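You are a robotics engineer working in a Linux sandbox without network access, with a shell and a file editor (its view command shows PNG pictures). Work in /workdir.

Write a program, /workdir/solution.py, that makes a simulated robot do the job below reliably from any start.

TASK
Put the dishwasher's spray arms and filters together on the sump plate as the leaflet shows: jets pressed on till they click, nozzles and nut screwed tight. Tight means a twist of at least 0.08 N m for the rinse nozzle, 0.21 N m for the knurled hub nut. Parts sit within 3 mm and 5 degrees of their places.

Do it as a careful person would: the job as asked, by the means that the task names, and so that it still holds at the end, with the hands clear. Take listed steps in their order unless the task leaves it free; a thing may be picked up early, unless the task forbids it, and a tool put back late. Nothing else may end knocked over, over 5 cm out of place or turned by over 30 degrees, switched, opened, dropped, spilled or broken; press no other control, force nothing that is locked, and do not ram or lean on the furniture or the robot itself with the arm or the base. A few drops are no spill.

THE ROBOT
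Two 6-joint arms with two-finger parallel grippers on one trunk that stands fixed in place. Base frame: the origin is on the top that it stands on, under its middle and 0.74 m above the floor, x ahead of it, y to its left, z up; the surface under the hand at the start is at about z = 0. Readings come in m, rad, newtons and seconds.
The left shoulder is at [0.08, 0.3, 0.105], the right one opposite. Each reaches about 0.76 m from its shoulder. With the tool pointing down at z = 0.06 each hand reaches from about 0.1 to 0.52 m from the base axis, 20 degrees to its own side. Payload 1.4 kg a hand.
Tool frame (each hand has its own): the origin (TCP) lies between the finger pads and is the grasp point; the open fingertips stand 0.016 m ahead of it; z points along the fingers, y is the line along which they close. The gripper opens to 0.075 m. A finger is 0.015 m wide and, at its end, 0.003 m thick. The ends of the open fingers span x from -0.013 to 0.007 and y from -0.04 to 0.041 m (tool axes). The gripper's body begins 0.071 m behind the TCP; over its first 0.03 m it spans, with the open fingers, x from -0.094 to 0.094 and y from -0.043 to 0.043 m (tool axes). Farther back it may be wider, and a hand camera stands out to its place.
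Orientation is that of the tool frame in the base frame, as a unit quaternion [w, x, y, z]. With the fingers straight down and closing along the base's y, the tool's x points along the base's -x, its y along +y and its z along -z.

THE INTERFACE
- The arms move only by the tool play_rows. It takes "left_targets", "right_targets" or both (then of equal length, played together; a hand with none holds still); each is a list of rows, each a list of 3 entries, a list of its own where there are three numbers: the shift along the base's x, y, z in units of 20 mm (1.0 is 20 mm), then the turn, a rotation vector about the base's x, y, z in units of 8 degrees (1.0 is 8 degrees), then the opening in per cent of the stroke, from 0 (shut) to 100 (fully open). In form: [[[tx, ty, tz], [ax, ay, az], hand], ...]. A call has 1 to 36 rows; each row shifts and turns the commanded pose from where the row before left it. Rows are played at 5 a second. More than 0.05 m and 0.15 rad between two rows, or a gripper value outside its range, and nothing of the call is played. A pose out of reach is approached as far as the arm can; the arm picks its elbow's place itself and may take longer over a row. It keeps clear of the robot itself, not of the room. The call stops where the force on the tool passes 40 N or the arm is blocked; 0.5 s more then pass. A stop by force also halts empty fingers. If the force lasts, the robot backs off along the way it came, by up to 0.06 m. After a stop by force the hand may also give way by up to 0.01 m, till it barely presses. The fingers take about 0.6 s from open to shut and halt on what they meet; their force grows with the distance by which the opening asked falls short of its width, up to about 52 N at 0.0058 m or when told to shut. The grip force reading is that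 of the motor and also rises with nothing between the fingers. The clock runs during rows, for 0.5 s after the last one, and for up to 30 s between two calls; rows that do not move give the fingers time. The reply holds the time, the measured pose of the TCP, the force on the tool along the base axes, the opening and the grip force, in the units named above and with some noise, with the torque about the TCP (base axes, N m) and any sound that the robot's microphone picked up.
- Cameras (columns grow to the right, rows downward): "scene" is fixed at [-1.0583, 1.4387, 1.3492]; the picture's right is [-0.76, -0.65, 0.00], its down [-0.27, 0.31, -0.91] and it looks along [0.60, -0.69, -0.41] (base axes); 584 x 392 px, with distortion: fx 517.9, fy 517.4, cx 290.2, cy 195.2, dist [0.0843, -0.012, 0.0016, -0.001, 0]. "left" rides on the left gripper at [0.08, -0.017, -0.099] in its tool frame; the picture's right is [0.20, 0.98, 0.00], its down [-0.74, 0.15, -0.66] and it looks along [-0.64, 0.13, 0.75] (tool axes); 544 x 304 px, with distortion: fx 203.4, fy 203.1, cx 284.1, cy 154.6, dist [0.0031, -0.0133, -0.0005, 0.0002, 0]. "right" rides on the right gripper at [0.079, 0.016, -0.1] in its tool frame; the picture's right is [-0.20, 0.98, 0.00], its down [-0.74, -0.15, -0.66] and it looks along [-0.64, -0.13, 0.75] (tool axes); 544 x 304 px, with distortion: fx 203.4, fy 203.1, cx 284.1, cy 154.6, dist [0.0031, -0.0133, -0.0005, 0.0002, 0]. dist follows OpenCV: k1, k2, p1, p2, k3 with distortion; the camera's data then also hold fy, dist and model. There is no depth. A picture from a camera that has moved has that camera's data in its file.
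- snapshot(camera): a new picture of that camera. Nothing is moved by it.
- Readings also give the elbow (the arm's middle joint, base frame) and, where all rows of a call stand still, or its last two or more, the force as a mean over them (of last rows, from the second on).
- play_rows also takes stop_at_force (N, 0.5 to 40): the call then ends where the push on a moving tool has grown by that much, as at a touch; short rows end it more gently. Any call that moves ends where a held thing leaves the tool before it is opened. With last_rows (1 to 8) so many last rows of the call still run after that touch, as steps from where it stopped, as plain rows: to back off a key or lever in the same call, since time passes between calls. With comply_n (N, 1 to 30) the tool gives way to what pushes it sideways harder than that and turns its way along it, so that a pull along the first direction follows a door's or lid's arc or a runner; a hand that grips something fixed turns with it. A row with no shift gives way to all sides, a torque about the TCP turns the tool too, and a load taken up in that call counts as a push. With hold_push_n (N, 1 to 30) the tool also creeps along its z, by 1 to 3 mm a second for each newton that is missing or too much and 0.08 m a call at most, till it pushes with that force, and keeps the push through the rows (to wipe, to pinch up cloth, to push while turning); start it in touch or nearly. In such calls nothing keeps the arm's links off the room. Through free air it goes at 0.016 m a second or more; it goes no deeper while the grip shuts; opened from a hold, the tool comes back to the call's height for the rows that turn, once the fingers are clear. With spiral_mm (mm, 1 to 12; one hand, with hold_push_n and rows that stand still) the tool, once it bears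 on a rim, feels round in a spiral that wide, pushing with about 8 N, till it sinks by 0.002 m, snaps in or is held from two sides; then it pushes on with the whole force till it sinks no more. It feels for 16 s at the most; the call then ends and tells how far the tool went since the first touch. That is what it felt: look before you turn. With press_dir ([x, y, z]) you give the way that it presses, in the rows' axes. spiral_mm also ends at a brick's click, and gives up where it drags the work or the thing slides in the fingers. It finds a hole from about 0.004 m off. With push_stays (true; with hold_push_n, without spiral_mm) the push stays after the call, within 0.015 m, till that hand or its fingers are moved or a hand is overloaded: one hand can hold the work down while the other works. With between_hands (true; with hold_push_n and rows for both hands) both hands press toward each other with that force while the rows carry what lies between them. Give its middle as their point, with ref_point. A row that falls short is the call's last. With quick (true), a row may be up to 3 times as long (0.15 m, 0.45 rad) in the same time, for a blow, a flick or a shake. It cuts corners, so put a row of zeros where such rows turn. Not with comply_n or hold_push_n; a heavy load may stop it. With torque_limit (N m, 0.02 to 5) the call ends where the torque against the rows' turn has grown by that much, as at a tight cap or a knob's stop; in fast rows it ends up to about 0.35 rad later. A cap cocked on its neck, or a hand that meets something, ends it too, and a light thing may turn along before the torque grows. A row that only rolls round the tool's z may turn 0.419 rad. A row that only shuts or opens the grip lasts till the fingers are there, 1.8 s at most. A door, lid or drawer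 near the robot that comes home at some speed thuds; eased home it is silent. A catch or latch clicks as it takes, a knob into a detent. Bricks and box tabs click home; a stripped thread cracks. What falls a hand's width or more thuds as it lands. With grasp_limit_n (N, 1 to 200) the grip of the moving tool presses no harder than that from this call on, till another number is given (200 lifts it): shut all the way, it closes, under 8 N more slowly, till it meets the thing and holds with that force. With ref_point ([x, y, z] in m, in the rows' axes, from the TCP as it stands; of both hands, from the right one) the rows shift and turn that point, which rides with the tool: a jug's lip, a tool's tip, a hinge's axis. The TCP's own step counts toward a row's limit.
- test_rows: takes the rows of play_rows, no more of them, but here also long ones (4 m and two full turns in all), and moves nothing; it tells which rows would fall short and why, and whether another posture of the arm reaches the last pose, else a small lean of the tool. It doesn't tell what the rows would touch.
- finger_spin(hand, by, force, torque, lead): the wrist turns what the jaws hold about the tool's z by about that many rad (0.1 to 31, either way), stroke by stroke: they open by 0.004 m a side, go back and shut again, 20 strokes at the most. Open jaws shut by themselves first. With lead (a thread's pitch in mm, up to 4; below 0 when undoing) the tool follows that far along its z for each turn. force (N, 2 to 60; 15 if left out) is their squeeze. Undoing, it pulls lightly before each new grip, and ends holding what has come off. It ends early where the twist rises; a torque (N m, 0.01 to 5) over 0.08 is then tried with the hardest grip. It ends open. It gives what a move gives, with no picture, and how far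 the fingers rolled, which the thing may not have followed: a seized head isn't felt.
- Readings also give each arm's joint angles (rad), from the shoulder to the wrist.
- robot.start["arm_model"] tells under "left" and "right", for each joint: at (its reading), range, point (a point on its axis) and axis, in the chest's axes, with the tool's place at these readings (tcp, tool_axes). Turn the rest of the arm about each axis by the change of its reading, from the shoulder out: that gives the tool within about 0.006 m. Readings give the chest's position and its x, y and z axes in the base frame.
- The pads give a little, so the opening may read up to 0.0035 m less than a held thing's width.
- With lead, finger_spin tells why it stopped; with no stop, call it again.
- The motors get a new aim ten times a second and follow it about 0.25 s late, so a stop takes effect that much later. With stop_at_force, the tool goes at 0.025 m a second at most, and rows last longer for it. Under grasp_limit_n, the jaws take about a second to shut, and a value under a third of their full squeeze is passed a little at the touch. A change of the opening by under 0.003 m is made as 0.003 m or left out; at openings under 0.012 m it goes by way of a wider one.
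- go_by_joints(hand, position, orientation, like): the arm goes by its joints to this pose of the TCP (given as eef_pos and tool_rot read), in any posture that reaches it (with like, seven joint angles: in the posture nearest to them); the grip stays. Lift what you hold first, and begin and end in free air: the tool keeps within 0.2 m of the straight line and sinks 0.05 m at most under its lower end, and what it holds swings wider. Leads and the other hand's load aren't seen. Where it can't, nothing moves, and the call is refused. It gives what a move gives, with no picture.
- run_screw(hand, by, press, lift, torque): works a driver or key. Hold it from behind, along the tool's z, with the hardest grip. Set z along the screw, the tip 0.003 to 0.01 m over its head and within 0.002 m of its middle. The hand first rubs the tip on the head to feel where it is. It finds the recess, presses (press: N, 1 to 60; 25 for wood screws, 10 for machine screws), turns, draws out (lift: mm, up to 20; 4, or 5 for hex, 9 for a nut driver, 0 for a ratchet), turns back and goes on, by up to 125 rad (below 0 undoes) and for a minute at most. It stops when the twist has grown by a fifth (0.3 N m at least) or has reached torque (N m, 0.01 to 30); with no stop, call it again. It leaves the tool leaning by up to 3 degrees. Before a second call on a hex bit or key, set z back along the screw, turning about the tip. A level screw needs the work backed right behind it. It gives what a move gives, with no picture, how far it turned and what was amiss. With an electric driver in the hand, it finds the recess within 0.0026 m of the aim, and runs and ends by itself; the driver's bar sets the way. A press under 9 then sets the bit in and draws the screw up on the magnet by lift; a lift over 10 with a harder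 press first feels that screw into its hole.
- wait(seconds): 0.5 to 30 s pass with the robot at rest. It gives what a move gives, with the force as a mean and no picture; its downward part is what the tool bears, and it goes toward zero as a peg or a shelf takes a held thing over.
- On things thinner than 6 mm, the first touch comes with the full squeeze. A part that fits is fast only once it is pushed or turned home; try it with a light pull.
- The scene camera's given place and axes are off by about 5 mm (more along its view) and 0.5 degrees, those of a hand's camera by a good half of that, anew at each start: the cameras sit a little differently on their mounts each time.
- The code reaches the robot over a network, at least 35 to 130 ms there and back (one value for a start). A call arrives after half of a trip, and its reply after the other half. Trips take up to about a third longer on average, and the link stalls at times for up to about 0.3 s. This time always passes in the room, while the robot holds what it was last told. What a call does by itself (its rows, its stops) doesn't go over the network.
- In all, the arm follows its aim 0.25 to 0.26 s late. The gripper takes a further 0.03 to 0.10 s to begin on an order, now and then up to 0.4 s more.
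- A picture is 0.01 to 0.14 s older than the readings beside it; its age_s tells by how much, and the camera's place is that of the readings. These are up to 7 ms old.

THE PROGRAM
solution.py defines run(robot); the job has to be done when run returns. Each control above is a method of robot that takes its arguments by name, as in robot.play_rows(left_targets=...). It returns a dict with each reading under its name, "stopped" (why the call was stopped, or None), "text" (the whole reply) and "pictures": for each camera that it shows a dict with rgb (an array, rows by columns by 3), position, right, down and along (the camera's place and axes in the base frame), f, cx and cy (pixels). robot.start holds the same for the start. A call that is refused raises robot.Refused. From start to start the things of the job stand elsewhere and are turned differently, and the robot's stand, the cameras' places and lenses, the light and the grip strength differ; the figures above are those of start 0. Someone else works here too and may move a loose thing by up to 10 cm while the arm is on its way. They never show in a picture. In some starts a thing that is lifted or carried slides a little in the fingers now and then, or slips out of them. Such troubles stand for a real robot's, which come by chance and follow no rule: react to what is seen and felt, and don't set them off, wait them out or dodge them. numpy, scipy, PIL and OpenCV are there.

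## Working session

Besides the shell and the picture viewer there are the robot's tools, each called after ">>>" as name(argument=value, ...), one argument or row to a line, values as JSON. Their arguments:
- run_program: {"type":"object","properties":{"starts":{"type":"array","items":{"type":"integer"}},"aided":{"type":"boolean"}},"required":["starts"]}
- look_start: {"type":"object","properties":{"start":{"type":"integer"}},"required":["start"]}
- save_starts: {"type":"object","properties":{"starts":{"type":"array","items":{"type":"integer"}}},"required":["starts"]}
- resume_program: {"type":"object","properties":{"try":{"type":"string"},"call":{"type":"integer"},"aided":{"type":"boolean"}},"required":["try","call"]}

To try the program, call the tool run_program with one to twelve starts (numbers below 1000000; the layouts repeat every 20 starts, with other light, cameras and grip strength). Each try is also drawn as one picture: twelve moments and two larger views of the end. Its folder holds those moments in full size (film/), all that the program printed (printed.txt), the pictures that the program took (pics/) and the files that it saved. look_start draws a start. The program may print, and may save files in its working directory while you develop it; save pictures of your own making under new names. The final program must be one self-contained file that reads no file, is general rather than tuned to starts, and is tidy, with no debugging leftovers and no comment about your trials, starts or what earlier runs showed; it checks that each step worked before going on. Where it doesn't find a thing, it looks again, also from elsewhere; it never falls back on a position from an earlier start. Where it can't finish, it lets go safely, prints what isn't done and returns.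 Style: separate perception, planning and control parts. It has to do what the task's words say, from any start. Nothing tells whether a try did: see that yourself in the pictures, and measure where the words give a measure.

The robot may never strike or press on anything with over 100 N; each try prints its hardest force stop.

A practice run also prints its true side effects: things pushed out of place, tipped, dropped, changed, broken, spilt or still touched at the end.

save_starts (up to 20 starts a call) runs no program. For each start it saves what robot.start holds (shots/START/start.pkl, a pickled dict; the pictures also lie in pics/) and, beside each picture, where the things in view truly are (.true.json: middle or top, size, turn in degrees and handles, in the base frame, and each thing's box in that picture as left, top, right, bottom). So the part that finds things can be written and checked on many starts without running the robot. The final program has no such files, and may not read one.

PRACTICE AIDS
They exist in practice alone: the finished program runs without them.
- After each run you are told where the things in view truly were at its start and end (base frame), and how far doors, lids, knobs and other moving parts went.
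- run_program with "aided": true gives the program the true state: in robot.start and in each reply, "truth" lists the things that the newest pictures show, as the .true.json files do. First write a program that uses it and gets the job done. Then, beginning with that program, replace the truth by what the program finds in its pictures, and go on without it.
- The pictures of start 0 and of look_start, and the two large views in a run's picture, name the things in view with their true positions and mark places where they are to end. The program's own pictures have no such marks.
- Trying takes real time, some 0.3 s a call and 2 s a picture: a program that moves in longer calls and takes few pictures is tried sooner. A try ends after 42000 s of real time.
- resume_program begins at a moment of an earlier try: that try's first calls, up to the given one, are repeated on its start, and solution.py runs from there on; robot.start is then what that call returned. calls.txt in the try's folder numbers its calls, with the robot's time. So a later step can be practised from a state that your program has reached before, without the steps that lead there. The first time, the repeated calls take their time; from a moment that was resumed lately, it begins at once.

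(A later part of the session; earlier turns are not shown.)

```bash
cd /workdir; cat runs/015*/printed.txt | cut -c1-200 | head -70
```

```text
   grip at [-0.39 -1.42  1.21] head 60.2 F [1.4 1.4 0.4] M 0.01 gap 18.5 z[106. 128.] yaw 34.0 tilt 0 []
   s0 45 at [-0.83 -1.01  0.93] head 45.4 F [-1.1 -0.9  0.4] M 0.05 gap 18.2 z[106. 128.] yaw 31.0 tilt 0 []
   s0 30 at [-2.14 -0.33  0.71] head 30.6 F [-2.1 -1.  -0.5] M 0.02 gap 18.2 z[106. 128.] yaw 30.0 tilt 0 []
   s0 15 at [-2.61 -0.49  0.74] head 15.5 F [-1.9 -1.2 -0.5] M 0.04 gap 18.2 z[106. 128.] yaw 30.0 tilt 0 []
   s0 0 at [-2.85 -0.48  1.18] head 0.4 F [-1.8 -2.5  0.7] M 0.07 gap 18.2 z[105. 128.] yaw 31.0 tilt 0 []
   s0 -15 at [-2.61 -0.33  1.55] head -14.7 F [0.  0.9 0.7] M 0.08 gap 18.2 z[105. 129.] yaw 32.0 tilt 1 []
   s0 -30 at [-2.22 -0.64  1.35] head -29.7 F [-2.3 -2.3  0.5] M 0.06 gap 18.2 z[105. 129.] yaw 33.0 tilt 0 []
   s0 -45 at [-2.04 -0.8   1.31] head -44.7 F [-1.5  0.1 -0.4] M 0.04 gap 18.2 z[105. 129.] yaw 34.0 tilt 1 []
   s0 -60 at [-1.65 -0.25  0.89] head -59.6 F [-0.9  0.1  0.5] M 0.04 gap 18.2 z[105. 129.] yaw 35.0 tilt 0 []
   back at [-0.6  -0.02  0.83] head 60.3 F [0.9 0.6 0.6] M -0.01 gap 24.299999999999997 z[106. 128.] yaw 35.0 tilt 0 []
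   s1 45 at [-0.84  0.59  0.55] head 45.2 F [0.4 0.6 2.3] M 0.05 gap 18.2 z[106. 128.] yaw 32.0 tilt 0 []
   s1 30 at [-1.21  0.96  0.78] head 29.8 F [ 0.   0.  -0.1] M 0.03 gap 18.2 z[106. 128.] yaw 31.0 tilt 0 []
   s1 15 at [-0.96  0.85  0.63] head 15.1 F [-2.2 -2.1  0.1] M 0.03 gap 18.2 z[106. 128.] yaw 31.0 tilt 0 []
   s1 0 at [-1.27  1.38  0.9 ] head 0.3 F [-1.  -0.9 -0.5] M 0.0 gap 18.2 z[106. 128.] yaw 31.0 tilt 0 []
   s1 -15 at [-1.28  1.02  1.24] head -14.9 F [-1.4 -0.2  0.2] M 0.07 gap 18.2 z[105. 129.] yaw 31.0 tilt 1 []
   s1 -30 at [-0.81  0.75  1.31] head -30.0 F [ 0.  -1.5 -0.6] M 0.04 gap 18.2 z[105. 129.] yaw 32.0 tilt 1 []
   s1 -45 at [-1.33  1.14  1.16] head -44.8 F [-3.  -2.1 -0.1] M 0.05 gap 18.2 z[105. 129.] yaw 31.0 tilt 1 []
   s1 -60 at [-0.7   0.19  1.22] head -59.9 F [-3.5 -2.9 -0.5] M 0.05 gap 18.2 z[105. 129.] yaw 33.0 tilt 1 []
   back at [0.12 1.24 1.61] head 60.0 F [1.3 1.4 0. ] M -0.03 gap 24.299999999999997 z[106. 128.] yaw 33.0 tilt 0 []
   s2 45 at [-0.2   0.2   1.55] head 45.1 F [ 1.1  0.8 -0.8] M 0.07 gap 18.2 z[106. 128.] yaw 32.0 tilt 1 []
   s2 30 at [-0.91  0.58  1.43] head 30.4 F [-2.2 -0.2  0.4] M 0.04 gap 18.2 z[106. 128.] yaw 31.0 tilt 0 []
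   s2 15 at [-0.65  0.14  1.26] head 15.0 F [-1.4 -2.9 -0.7] M 0.05 gap 18.2 z[106. 128.] yaw 31.0 tilt 0 []
   s2 0 at [-0.85  0.01  1.24] head -0.0 F [-0.7  0.2  0.9] M 0.03 gap 18.2 z[106. 128.] yaw 32.0 tilt 0 []
   s2 -15 at [-0.55 -0.19  1.05] head -14.8 F [-2.4 -0.8  0.1] M 0.05 gap 18.2 z[106. 128.] yaw 32.0 tilt 0 []
   s2 -30 at [-0.97  0.28  0.86] head -29.8 F [-2.2 -1.   0.7] M 0.07 gap 18.2 z[106. 128.] yaw 32.0 tilt 0 []
   s2 -45 at [-0.93 -0.11  0.91] head -45.0 F [-2.3 -1.  -0.8] M 0.04 gap 18.2 z[106. 128.] yaw 32.0 tilt 0 []
   s2 -60 at [-0.88 -0.02  1.22] head -59.7 F [-1.9 -0.6  0.4] M 0.04 gap 18.2 z[106. 128.] yaw 33.0 tilt 0 []
   back at [-0.38 -0.52  0.3 ] head 60.1 F [1.7 0.8 0.2] M -0.02 gap 24.299999999999997 z[106. 128.] yaw 33.0 tilt 0 []
   s3 45 at [-1.23 -0.19  0.18] head 45.0 F [-3.1 -1.8  0.2] M 0.08 gap 18.2 z[106. 128.] yaw 30.0 tilt 0 []
   s3 30 at [-1.83  0.66 -0.12] head 30.0 F [-2.  -1.9  0.4] M 0.02 gap 18.2 z[106. 128.] yaw 30.0 tilt 0 []
   s3 15 at [-2.22  0.23  0.01] head 15.2 F [-2.8 -1.7 -0.4] M 0.02 gap 18.2 z[106. 128.] yaw 30.0 tilt 0 []
   s3 0 at [-2.78  0.59  0.36] head 0.1 F [-2.3 -2.3  0.1] M 0.03 gap 18.2 z[105. 128.] yaw 30.0 tilt 0 []
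   s3 -15 at [-2.22 -0.08  0.57] head -14.8 F [-1.5 -1.4 -0.4] M 0.04 gap 18.2 z[105. 129.] yaw 32.0 tilt 1 []
   s3 -30 at [-2.29 -0.37  0.67] head -29.8 F [-2.6 -2.7 -0.1] M 0.05 gap 18.2 z[104. 130.] yaw 33.0 tilt 1 []
   s3 -45 at [-1.76 -0.45  1.21] head -44.8 F [-1.9 -1.6  0.6] M 0.06 gap 18.2 z[104. 131.] yaw 34.0 tilt 1 []
   s3 -60 at [-1.46  0.28  0.77] head -59.7 F [-1.4  0.4 -0.5] M 0.05 gap 18.2 z[104. 130.] yaw 34.0 tilt 1 []
   back at [-0.19  0.25  3.25] head 59.9 F [2.4 2.2 0.3] M 0.01 gap 24.299999999999997 z[106. 128.] yaw 34.0 tilt 0 []
   s4 45 at [-0.45  0.53  2.87] head 45.4 F [-1.9 -0.9  0.3] M 0.05 gap 18.2 z[106. 128.] yaw 31.0 tilt 1 []
   s4 30 at [-1.9   3.11  2.73] head 30.4 F [-1.5 -1.   0.1] M 0.1 gap 18.2 z[105. 129.] yaw 28.0 tilt 1 []
   s4 15 at [-3.87  7.16  2.82] head 16.1 F [-4.9 -1.4 -0.1] M 0.11 gap 18.2 z[106. 129.] yaw 23.0 tilt 2 []
   s4 0 at [-5.24 10.05  2.97] head 1.5 F [-2.7 -0.2  0.4] M 0.17 gap 18.2 z[106. 129.] yaw 20.0 tilt 3 []
   s4 -3 at [-6.13 11.38  3.42] head -1.4 F [-1.8  1.8 -0.8] M 0.21 gap 18.2 z[106. 129.] yaw 18.0 tilt 3 []
   s4 -6 at [-6.38 11.78  3.15] head -4.7 F [-3.   0.1  0.6] M 0.19 gap 18.2 z[106. 129.] yaw 18.0 tilt 3 []
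   s4 -9 at [-0.51  1.87  3.39] head -8.8 F [-1.3 -0.4  0.4] M 0.08 gap 16.0 z[105. 129.] yaw 31.0 tilt 1 []
   s4 -12 at [-1.44  3.31  3.59] head -11.5 F [-2.2 -1.9 -0.4] M 0.09 gap 16.0 z[105. 129.] yaw 29.0 tilt 1 []
   s4 -15 at [-2.46  5.35  3.75] head -14.3 F [-1.2  0.4  0.1] M 0.11 gap 16.0 z[105. 130.] yaw 26.0 tilt 1 []
   s4 -18 at [-3.54  7.26  3.79] head -17.2 F [-0.7  2.1  1.4] M 0.18 gap 16.0 z[104. 130.] yaw 24.0 tilt 1 []
   s4 -21 at [-3.99  9.07  3.94] head -19.8 F [-0.8  3.9  0.4] M 0.17 gap 16.0 z[104. 130.] yaw 22.0 tilt 2 []
   s4 -24 at [-4.74  9.99  3.86] head -22.6 F [0.1 3.1 0.7] M 0.17 gap 16.0 z[104. 130.] yaw 21.0 tilt 2 []
   s4 -27 at [-5.23 11.79  3.79] head -25.7 F [0.3 4.7 1.1] M 0.21 gap 16.0 z[104. 130.] yaw 18.0 tilt 2 []
   s4 -30 at [-6.17 13.83  3.88] head -28.4 F [-2.3  2.5  0.5] M 0.2 gap 16.0 z[104. 130.] yaw 16.0 tilt 3 []
   s4 -33 at [-7.25 15.72  4.72] head -31.3 F [-2.6  1.9 -0.6] M 0.28 gap 16.0 z[103. 132.] yaw 13.0 tilt 3 []
   s4 -36 at [-7.97 17.95  5.07] head -34.2 F [-2.6  3.6 -1.9] M 0.24 gap 16.0 z[103. 133.] yaw 10.0 tilt 4 []
   s4 -39 at [-8.22 20.13  5.85] head -36.8 F [-3.6  2.1 -3.2] M 0.28 gap 16.0  z[101. 135.] yaw 8.0 tilt 5 []
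   s4 -42 at [-8.47 22.78  6.65] head -39.8 F [-3.2  2.7 -2.9] M 0.31 gap 16.0  z[100. 136.] yaw 5.0 tilt 6 []
   s4 -45 at [-8.48 25.03  7.33] head -42.6 F [-3.6  2.8 -3.2] M 0.37 gap 16.0  z[ 99. 137.] yaw 3.0 tilt 7 []
   s4 -48 at [-8.58 27.05  8.12] head -45.0 F [-4.2  4.2 -3.4] M 0.39 gap 16.0  z[ 98. 139.] yaw 0.0 tilt 7 []
   s4 -51 at [-8.65 29.57  8.04] head -47.9 F [-3.1  5.6 -2.2] M 0.43 gap 16.0 z[ 98. 139.] yaw -2.0 tilt 8 []
   s4 -54 at [-8.43 32.11  8.38] head -50.6 F [-3.5  4.3 -3.7] M 0.46 gap 16.0 z[ 97. 140.] yaw -5.0 tilt 8 []
   s4 -57 at [-8.31 34.3   8.49] head -53.7 F [-3.1  5.5 -3.1] M 0.5 gap 16.0 z[ 97. 140.] yaw -7.0 tilt 8 []
   s4 -60 at [-7.81 36.22  8.75] head -56.1 F [-2.6  7.9 -0.6] M 0.52 gap 16.0 z[ 97. 141.] yaw -9.0 tilt 8 []
   back at [-0.55 -0.22  7.37] head 60.1 F [0.6 0.1 0.2] M -0.01 gap 24.0  z[106. 128.] yaw 6.0 tilt 0 []
   s5 57 at [ 2.53 -0.04  7.47] head 56.9 F [-1.4 -2.2 -1.5] M 0.01 gap 0.0  z[106. 128.] yaw 6.0 tilt 0 []
   s5 54 at [1.2  1.6  6.67] head 54.4 F [1.7 0.9 1.1] M 0.04 gap 0.0  z[106. 128.] yaw 6.0 tilt 0 []
   s5 51 at [1.51 0.9  6.11] head 51.1 F [0.9 2.7 1.7] M 0.02 gap 0.0  z[106. 128.] yaw 6.0 tilt 0 []
   s5 48 at [0.21 0.54 6.17] head 48.3 F [0.4 1.4 0.6] M 0.05 gap 0.0  z[106. 128.] yaw 6.0 tilt 0 []
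   s5 45 at [1.34 0.19 5.12] head 45.0 F [-0.6 -0.6 -0.2] M 0.05 gap 0.0  z[106. 128.] yaw 6.0 tilt 0 []
```

```bash
cd /workdir; ls; wc -l src/* dev/*.py; cat build.py; ls runs
```

```text
build.py
dev
pics
runs
shots
solution.py
src
start0
tmp
    93 src/10_geometry.py
    69 src/15_kinematics.py
   231 src/20_shapes.py
    87 src/30_picture.py
   303 src/40_scene.py
    78 src/50_finder.py
   166 src/60_planner.py
   161 src/70_control.py
    55 src/80_job.py
   111 dev/ba.py
    92 dev/dbg.py
    61 dev/dlib.py
    32 dev/kin.py
    51 dev/models.py
  1243 dev/sol.py
   144 dev/vis.py
  2977 total
import glob,sys
src=''.join(open(f).read() for f in sorted(glob.glob('/workdir/src/[0-9]*.py')))
open('/workdir/dev/sol.py','w').write(src)
if 'final' in sys.argv: open('/workdir/solution.py','w').write(src)
002_start1
003_start1
004_start1
005_start1
006_start3
007_start0
007_start1
007_start10
007_start13
007_start17
007_start2
007_start4
007_start6
008_start1
009_start1
010_start1
011_start1
012_start1
013_start1
014_start1
015_start1
```

```bash
cd /workdir; cat src/00* src/10* src/15* src/20*
```

```text
"""Assembles a dishwasher's spray arms and filters on the sump plate.

Perception  fits the outlines of the known parts to the hand cameras' pictures and so keeps one
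            estimate of where every part, and each hand, truly is.
Planning    chooses hands, grasps and paths that can be reached and touch nothing.
Control     moves the soft arms precisely in spite of their friction.
The job     follows the leaflet's steps and checks each one before it goes on.

Lengths are in millimetres and angles in radians, except at the robot's own interface.
"""
import cv2
import numpy as np
from scipy.spatial import ConvexHull
from scipy.spatial.transform import Rotation

DEG = np.pi / 180
UP = np.array([0., 0., 1.])


# ======================================================================== geometry

def rotation(vector):
    return cv2.Rodrigues(np.asarray(vector, float))[0]


def rotation_vector(matrix):
    return Rotation.from_matrix(matrix).as_rotvec()


def pose(matrix=np.eye(3), place=(0, 0, 0)):
    result = np.eye(4)
    result[:3, :3], result[:3, 3] = matrix, place
    return result


def upright(x=0., y=0., z=0., yaw=0.):
    return pose(rotation([0, 0, yaw]), (x, y, z))


def inverse(t):
    return pose(t[:3, :3].T, -t[:3, :3].T @ t[:3, 3])


def transform(t, points):
    return np.asarray(points, float) @ t[:3, :3].T + t[:3, 3]


def twist(vector):
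    """The pose given by a shift and a rotation vector."""
    return pose(rotation(vector[3:]), vector[:3])


def untwist(t):
    return np.r_[t[:3, 3], rotation_vector(t[:3, :3])]


def moved(t, shift, turn):
    """A pose shifted along, and turned about, the axes of the frame that it is given in."""
    return pose(rotation(turn) @ t[:3, :3], t[:3, 3] + shift)


def difference(t, start):
    """The shift and the turn that move the start to t."""
    return t[:3, 3] - start[:3, 3], rotation_vector(t[:3, :3] @ start[:3, :3].T)


def turned(t, point, turn):
    """A pose turned about a point."""
    return pose(rotation(turn), point) @ pose(place=-point) @ t


def adjoint(t):
    """Carries a small twist from the frame t into the frame that t is given in."""
    result = np.zeros((6, 6))
    result[:3, :3] = result[3:, 3:] = t[:3, :3]
    result[:3, 3:] = np.cross(t[:3, 3], t[:3, :3].T).T
    return result


def yaw_of(t):
    return np.arctan2(t[1, 0], t[0, 0])


def tilt_of(t):
    return np.arccos(np.clip(t[2, 2], -1, 1))


def wrap(angle, period=2 * np.pi):
    return (angle + period / 2) % period - period / 2


def length(vector):
    return np.linalg.norm(vector, axis=-1)


class Kinematics:
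    """One arm's six joints. Every method takes one posture or pose, or an array of them."""

    def __init__(self, start, side):
        model, chest = start['arm_model'][side], np.array(start['chest position'])
        self.joints = [i for i, axis in enumerate(model['axis']) if any(axis)]
        self.home, self.limits, points, axes = (np.array(model[key])[self.joints]
                                                for key in ('at', 'range', 'point', 'axis'))
        self.points, self.axes = 1000 * (points + chest), axes / length(axes)[:, None]
        self.base = self.points[0]
        self.home_tool = pose(Rotation.from_matrix(np.transpose(model['tool_axes'])).as_matrix(),
                              1000 * (model['tcp'] + chest))
        self.screws = np.zeros((6, 4, 4))
        self.screws[:, :3, :3] = np.cross(np.eye(3), self.axes[:, None])
        self.screws[:, :3, 3] = np.cross(self.points, self.axes)

    def links(self, posture):
        """How each link has moved from its home place."""
        turn = (np.asarray(posture) - self.home)[..., None, None]
        moves = np.eye(4) + np.sin(turn) * self.screws + (1 - np.cos(turn)) * (self.screws @ self.screws)
        for i in range(1, 6):
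            moves[..., i, :, :] = moves[..., i - 1, :, :] @ moves[..., i, :, :]
        return moves

    def tool(self, posture):
        return self.links(posture)[..., 5, :, :] @ self.home_tool

    def jacobian(self, posture, point):
        """The shift of a point on the tool, and the tool's turn, for each joint's turn."""
        links = self.links(posture)
        axes = (links[..., :3, :3] @ self.axes[..., None])[..., 0]
        points = (links[..., :3, :3] @ self.points[..., None])[..., 0] + links[..., :3, 3]
        shifts = np.cross(axes, np.asarray(point)[..., None, :] - points)
        return np.swapaxes(np.concatenate([shifts, axes], -1), -1, -2)

    def solve(self, goal, posture=None):
        """The posture that brings the tool to the goal, and whether there is one."""
        if posture is None:
            outward = goal[..., :2, 3] - self.base[:2]
            heading = np.arctan2(outward[..., 1], outward[..., 0])
            posture = np.broadcast_to(self.home, (*heading.shape, 6)).copy()
            posture[..., 0] = self.axes[0, 2] * heading
            posture[..., 5] = self.axes[0, 2] * wrap(heading - np.arctan2(-goal[..., 0, 1], goal[..., 1, 1]))
        for _ in range(25):
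            tool = self.tool(posture)
            turn = rotation_vector((goal[..., :3, :3] @ np.swapaxes(tool[..., :3, :3], -1, -2)).reshape(-1, 3, 3))
            miss = np.concatenate([(goal - tool)[..., :3, 3] / 200, turn.reshape(*tool.shape[:-2], 3)], -1)
            if np.abs(miss).max() < 1e-5:
                break
            jacobian = self.jacobian(posture, tool[..., :3, 3]) / np.array([200, 200, 200, 1, 1, 1])[:, None]
            transposed = np.swapaxes(jacobian, -1, -2)
            step = np.linalg.solve(transposed @ jacobian + 1e-4 * np.eye(6), transposed @ miss[..., None])[..., 0]
            posture = posture + step / np.maximum(1, length(step) / .5)[..., None]
        return posture, np.abs(miss).max(-1) < 1e-3

    def margin(self, posture):
        return np.minimum(posture - self.limits[:, 0], self.limits[:, 1] - posture).min(-1)

    def read(self, reply, side):
        """The posture that best agrees with both the joint angles and the tool's pose in a reply."""
        posture = np.array(reply[side + '_joint angles'])[self.joints]
        tool = self.tool(posture)
        turn = Rotation.from_quat(np.roll(reply[side + '_tool_rot'], -1)).as_matrix() @ tool[:3, :3].T
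        noise = np.array([.2, .2, .2, 8e-4, 8e-4, 8e-4])
        miss = np.r_[1000 * np.array(reply[side + '_eef_pos']) - tool[:3, 3], rotation_vector(turn)] / noise
        rows = self.jacobian(posture, tool[:3, 3]) / noise[:, None]
        return posture + np.linalg.solve(rows.T @ rows + np.eye(6) / 6e-4 ** 2, rows.T @ miss)


# ======================================================================== shapes of the parts and the hand
# An edge is sampled in rows of six numbers: a point, and the stretch of edge that it stands for.

NO_EDGES = np.zeros((0, 6))


def line_edge(start, end, spacing=2.5):
    start, end = np.asarray(start, float), np.asarray(end, float)
    count = int(np.ceil(length(end - start) / spacing))
    share = (np.arange(count)[:, None] + .5) / count
    return np.hstack([start + (end - start) * share, np.tile((end - start) / count, (count, 1))])


def circle_edge(centre, z, radius):
    count = int(8 + 1.8 * radius)
    angle = (np.arange(count) + .5) * 2 * np.pi / count
    c, s, arc = np.cos(angle), np.sin(angle), 2 * np.pi * radius / count
    return np.c_[centre[0] + radius * c, centre[1] + radius * s, np.full(count, z), -s * arc, c * arc, 0 * c]


def polygon_edge(corners, z, spacing=4., closed=True):
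    pairs = zip(corners, np.roll(corners, -1, axis=0)[:None if closed else -1])
    return np.vstack([line_edge([*a, z], [*b, z], spacing) for a, b in pairs])


def rounded_rectangle(half_x, half_y, radius):
    angles = (np.arange(4)[:, None] + np.linspace(0, 1, 4)) * np.pi / 2
    centres = np.array([[1, 1], [-1, 1], [-1, -1], [1, -1]]) * [half_x - radius, half_y - radius]
    return (centres[:, None] + radius * np.stack([np.cos(angles), np.sin(angles)], -1)).reshape(-1, 2)


class Round:
    """An upright cylinder or cone, perhaps bored through. `shows` names the edges that can be seen."""

    def __init__(self, bottom, top, radius, top_radius=None, bore=0., at=(0, 0), shows='top foot sides bore'):
        self.bottom, self.top, self.radius, self.bore = bottom, top, radius, bore
        self.top_radius = radius if top_radius is None else top_radius
        self.slope = (self.top_radius - radius) / (top - bottom)
        self.at, self.shows_sides = np.array(at, float), 'sides' in shows
        circles = {'top': (top, self.top_radius), 'foot': (bottom, radius), 'bore': (top, bore)}
        self.rims = np.vstack([NO_EDGES] + [circle_edge(at, z, r) for name, (z, r) in circles.items()
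                                            if name in shows and r])

    def points(self):
        """Some points all over its side."""
        heights = np.linspace(self.bottom, self.top, int((self.top - self.bottom) / 10) + 2)
        return np.vstack([circle_edge(self.at, z, self.radius + self.slope * (z - self.bottom))[::2, :3]
                          for z in heights])

    def edges(self, eye):
        away = eye[:2] - self.at
        cosine = (self.radius + self.slope * (eye[2] - self.bottom)) / max(length(away), 1e-6)
        if not self.shows_sides or abs(cosine) >= 1:
            return self.rims
        angles = np.arctan2(away[1], away[0]) + np.array([1, -1]) * np.arccos(cosine)
        return np.vstack([self.rims] + [
            line_edge([*self.at + self.radius * way, self.bottom], [*self.at + self.top_radius * way, self.top])
            for way in np.c_[np.cos(angles), np.sin(angles)]])

    def _crossing(self, eye, rays, radius, slope):
        """Where the rays enter and leave an endless cone, in shares of their length."""
        away, width, growth = eye[:2] - self.at, radius + slope * (eye[2] - self.bottom), slope * rays[:, 2]
        a = rays[:, 0] ** 2 + rays[:, 1] ** 2 - growth ** 2 + 1e-9
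        b = rays[:, :2] @ away - width * growth
        square = b * b - a * (away @ away - width ** 2)
        root = np.sqrt(np.maximum(square, 0))
        first, second = (-b - root) / a, (-b + root) / a
        enter = np.where((a > 0) | (growth > 0), first, -np.inf)
        leave = np.where((a > 0) | (growth <= 0), second, np.inf)
        return np.where(square > 0, enter, np.inf), leave

    def hides(self, eye, rays, skin=0.25):
        ends = (np.array([[self.bottom + skin / 5], [self.top - skin / 5]]) - eye[2]) / (rays[:, 2] + 1e-9)
        enter, leave = self._crossing(eye, rays, self.radius - skin, self.slope)
        enter, leave = np.maximum(enter, ends.min(0)).clip(0), np.minimum(leave, ends.max(0)).clip(None, 1)
        hidden = leave > enter
        if self.bore:
            bore_enter, bore_leave = self._crossing(eye, rays, self.bore + skin, 0)
            hidden &= (bore_enter > enter) | (bore_leave < leave)
        return hidden

    def distance(self, points):
        z, out = points[..., 2], length(points[..., :2] - self.at)
        side = out - self.radius - self.slope * (z.clip(self.bottom, self.top) - self.bottom)
        if self.bore:
            side = np.maximum(side, self.bore - out)
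        return np.maximum(side, np.maximum(self.bottom - z, z - self.top))


class Block:
    """The convex solid around some corners, with those of its edges that can be seen."""

    def __init__(self, corners, *edges):
        self.corners = np.array(corners, float)
        planes = np.unique(np.round(ConvexHull(self.corners).equations, 5), axis=0)
        self.normals, self.offsets = planes[:, :3], planes[:, 3]
        self.lines = np.vstack([NO_EDGES, *edges])

    @classmethod
    def prism(cls, polygon, bottom, top, *edges):
        return cls([(x, y, z) for x, y in polygon for z in (bottom, top)], *edges)

    def points(self):
        return np.vstack([self.corners, self.lines[::2, :3]])

    def edges(self, eye):
        return self.lines

    def hides(self, eye, rays, skin=0.1):
        towards = rays @ self.normals.T + 1e-9
        share = -(self.offsets + skin + self.normals @ eye) / towards
        enter, leave = np.where(towards < 0, share, 0).max(1), np.where(towards > 0, share, 1).min(1)
        return leave.clip(None, 1) > enter.clip(0)

    def distance(self, points):
        return (points @ self.normals.T + self.offsets).max(-1)


class Shape:
    """A kind of thing. Its origin is the middle of its underside; a long thing lies along x."""

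    def __init__(self, name, colour, solids, patch, period=0.):
        self.name, self.colour, self.solids = name, colour, solids
        self.patch = np.array(patch, float)     # points that show its colour
        self.period = period                    # the turn after which it looks the same; 0 if it is round
        self.points = np.vstack([solid.points() for solid in solids])
        self.reach, self.height = length(self.points[:, :2]).max(), self.points[:, 2].max()
        self.box = self.points.min(0), self.points.max(0)

    def edges(self, eye):
        return np.vstack([solid.edges(eye) for solid in self.solids])

    def hides(self, eye, rays, **skin):
        return np.any([solid.hides(eye, rays, **skin) for solid in self.solids], axis=0)

    def distance(self, points):
        """The distance of points from the shape; far from it, a lower bound."""
        result = length(points - points.clip(*self.box))
        near = result < 25
        result[near] = np.min([solid.distance(points[near]) for solid in self.solids], axis=0)
        return result


def ring_points(radius, z):
    return circle_edge((0, 0), z, radius)[::3, :3]


def ring_shape(name, colour, radius, bore, height):
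    return Shape(name, colour, [Round(.4, height - .4, radius, bore=bore)], ring_points((radius + bore) / 2, height))


def spray_arm_shape(name, colour, hub, bore, height, reach, widths, studs, stud_radius, stud_top):
    solids = [Round(.4, height, hub, bore=bore)]
    root = np.sqrt(hub ** 2 - widths[0] ** 2)
    for side in (1, -1):
        blade = side * np.array([(root, -widths[0]), (reach, -widths[1]), (reach, widths[1]), (root, widths[0])])
        solids.append(Block.prism(blade, .4, height, *(polygon_edge(blade, z, closed=False) for z in (.4, height))))
        solids += [Round(height, stud_top, stud_radius, at=(side * x, 0), shows='top sides') for x in studs]
    patch = [(side * x, 0, height / 2) for side in (1, -1) for x in np.linspace(hub + 5, reach - 8, 8)]
    return Shape(name, colour, solids, patch, np.pi)


def plate_shape():
    outline = rounded_rectangle(84, 159.7, 10)
    solids = [Block.prism(outline, 0, PLATE_FLOOR, polygon_edge(outline, .4, 5), polygon_edge(outline, 10.7, 5)),
              Round(PLATE_FLOOR, 26.1, 15.2, bore=12.5, at=SOCKET),
              Round(PLATE_FLOOR, 13.1, 25.4, shows='foot sides'), Round(13.1, 23.7, 25.4, 17, shows='sides'),
              Round(23.7, BOSS_TOP, 17, shows='top sides'), Round(BOSS_TOP, SHAFT_TOP, 6.9),
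              Round(SHAFT_TOP, SPINDLE_TOP, 3.9, shows='top sides')]
    for seat in SEATS:
        solids += [Round(PLATE_FLOOR, 19.4, 25.6, bore=23.3, at=seat, shows='foot sides bore'),
                   Round(0, PLATE_FLOOR + .3, 19.8, at=seat, shows='top')]
    return Shape('sump plate', 'grey', solids, rounded_rectangle(70, 145, 40) @ np.eye(2, 3) + 8 * UP, 2 * np.pi)


def tray_shape():
    outline = rounded_rectangle(145.7, 113.3, 12)
    solids = [Block.prism(outline, 0, TRAY_FLOOR - .1, polygon_edge(outline, .4, 6), polygon_edge(outline, 9.5, 6))]
    return Shape('tray', 'grey', solids, rounded_rectangle(130, 98, 60) @ np.eye(2, 3) + 4 * UP, np.pi)


def nozzle_shape():
    corners = 9.75 * np.array([(np.cos(a), np.sin(a)) for a in np.arange(6) * np.pi / 3])
    edges = [polygon_edge(corners, z, 2) for z in (.4, 11)] + [line_edge([*c, .4], [*c, 11]) for c in corners]
    solids = [Block.prism(corners, .4, 11, *edges), Round(11, 16.9, 8.4, 3.5, shows='top sides')]
    return Shape('rinse nozzle', 'yellow', solids, ring_points(6, 8), np.pi / 3)


TRAY_FLOOR, PLATE_FLOOR, BOSS_TOP, SHAFT_TOP, SPINDLE_TOP = 4., 6.6, 52., 121., 139.
SEATS, SOCKET = ((-33.6, 71.4), (-33.6, -71.4)), (58.1, -132.6)
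JET_STUDS, NOZZLE_STUDS = (45., 78., 111.), (57., 106.4)

PLATE, TRAY, NOZZLE = plate_shape(), tray_shape(), nozzle_shape()
BUSH = ring_shape('bearing bush', 'grey', 15.9, 7.3, 12)
SLEEVE = ring_shape('spacer sleeve', 'dark', 12.6, 7.9, 24)
COLLAR = ring_shape('top collar', 'green', 13.8, 4.4, 8)
NUT = ring_shape('knurled hub nut', 'dark', 15.5, 4.1, 16)
PIPE = Shape('overflow pipe', 'dark', [Round(.4, 92.8, 11.6, bore=8.6)], [z * UP for z in range(10, 85, 8)])
JET = Shape('wash jet', 'yellow', [Round(.4, 12.6, 7.9), Round(12.6, 17, 7.9, 3.5, bore=1.5, shows='sides bore')],
            ring_points(5, 8))
CUP = Shape('filter cup', 'grey', [Round(.4, 26, 21.9, bore=21.1, shows='top foot sides'), Round(0, 1, 21, shows=''),
                                   Round(32, 41.2, 7.6)], ring_points(16, 15))
WASH_ARM = spray_arm_shape('wash arm', 'blue', 19.8, 7.5, 16.8, 124.1, (15.3, 10.5), JET_STUDS, 3.7, 24)
RINSE_ARM = spray_arm_shape('rinse arm', 'grey', 14.5, 8, 13.7, 116.6, (6.3, 6.3), NOZZLE_STUDS, 2.4, 21)

SHOULDER = Shape('shoulder', 'dark', [Round(0, 160, 66)], [])
FINGERTIP = 14.     # how far the fingers reach beyond the tool's origin


def hand_shapes(side, gap):
    """The hand in the tool frame: as its own camera sees it, and with that camera."""
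    solids = []
    for near in (True, False):
        shoulder = (24.8, -54.8) if near else (22.7, -49.5)
        mirror = np.array([1, 1 if near == (side == 'right') else -1, 1])
        root, knee, waist, tip, tip_in, tip_back, waist_in, waist_back, root_back, *rest = mirror * (np.array([
            (7, shoulder[0], -68), (7, *shoulder), (7, 7.26, -12.7), (7, 2.52, FINGERTIP), (7, -.22, FINGERTIP),
            (-6.3, -.22, FINGERTIP), (6.1, 1, -12.7), (-29.4, 1.05, -12.7), (-77.1, 3.68, -68),
            (-6.3, 2.3, FINGERTIP), (-29.4, 6, -12.7), (-77.1, 23, -68), (6, 2.5, -68)]) + [0, gap / 2, 0])
        seen = [line_edge(a + (b - a) * .08, a + (b - a) * share) for a, b, share in
                ((knee, waist, .92), (waist, tip, .92), (tip, tip_in, .92), (tip_in, tip_back, .92),
                 (tip_back, root_back, .56))]
        solids += [Block([waist, tip, tip_in, tip_back, waist_in, waist_back, *rest[:2]], *seen),
                   Block([root, knee, waist, waist_in, waist_back, root_back, *rest[1:]])]
    half = max(54, gap / 2 + 26)
    solids.append(Block.prism([(-94, -half), (7.5, -half), (7.5, half), (-94, half)], -130, -66))
    lens = [(x, y * (1 if side == 'right' else -1), z) for y in (-9, 41)
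            for x, z in ((98, -83), (62, -113), (114, -102), (78, -132))]
    return Shape('hand', 'dark', solids, []), Shape('hand', 'dark', solids + [Block(lens)], [])cat: 'src/00*': No such file or directory
```

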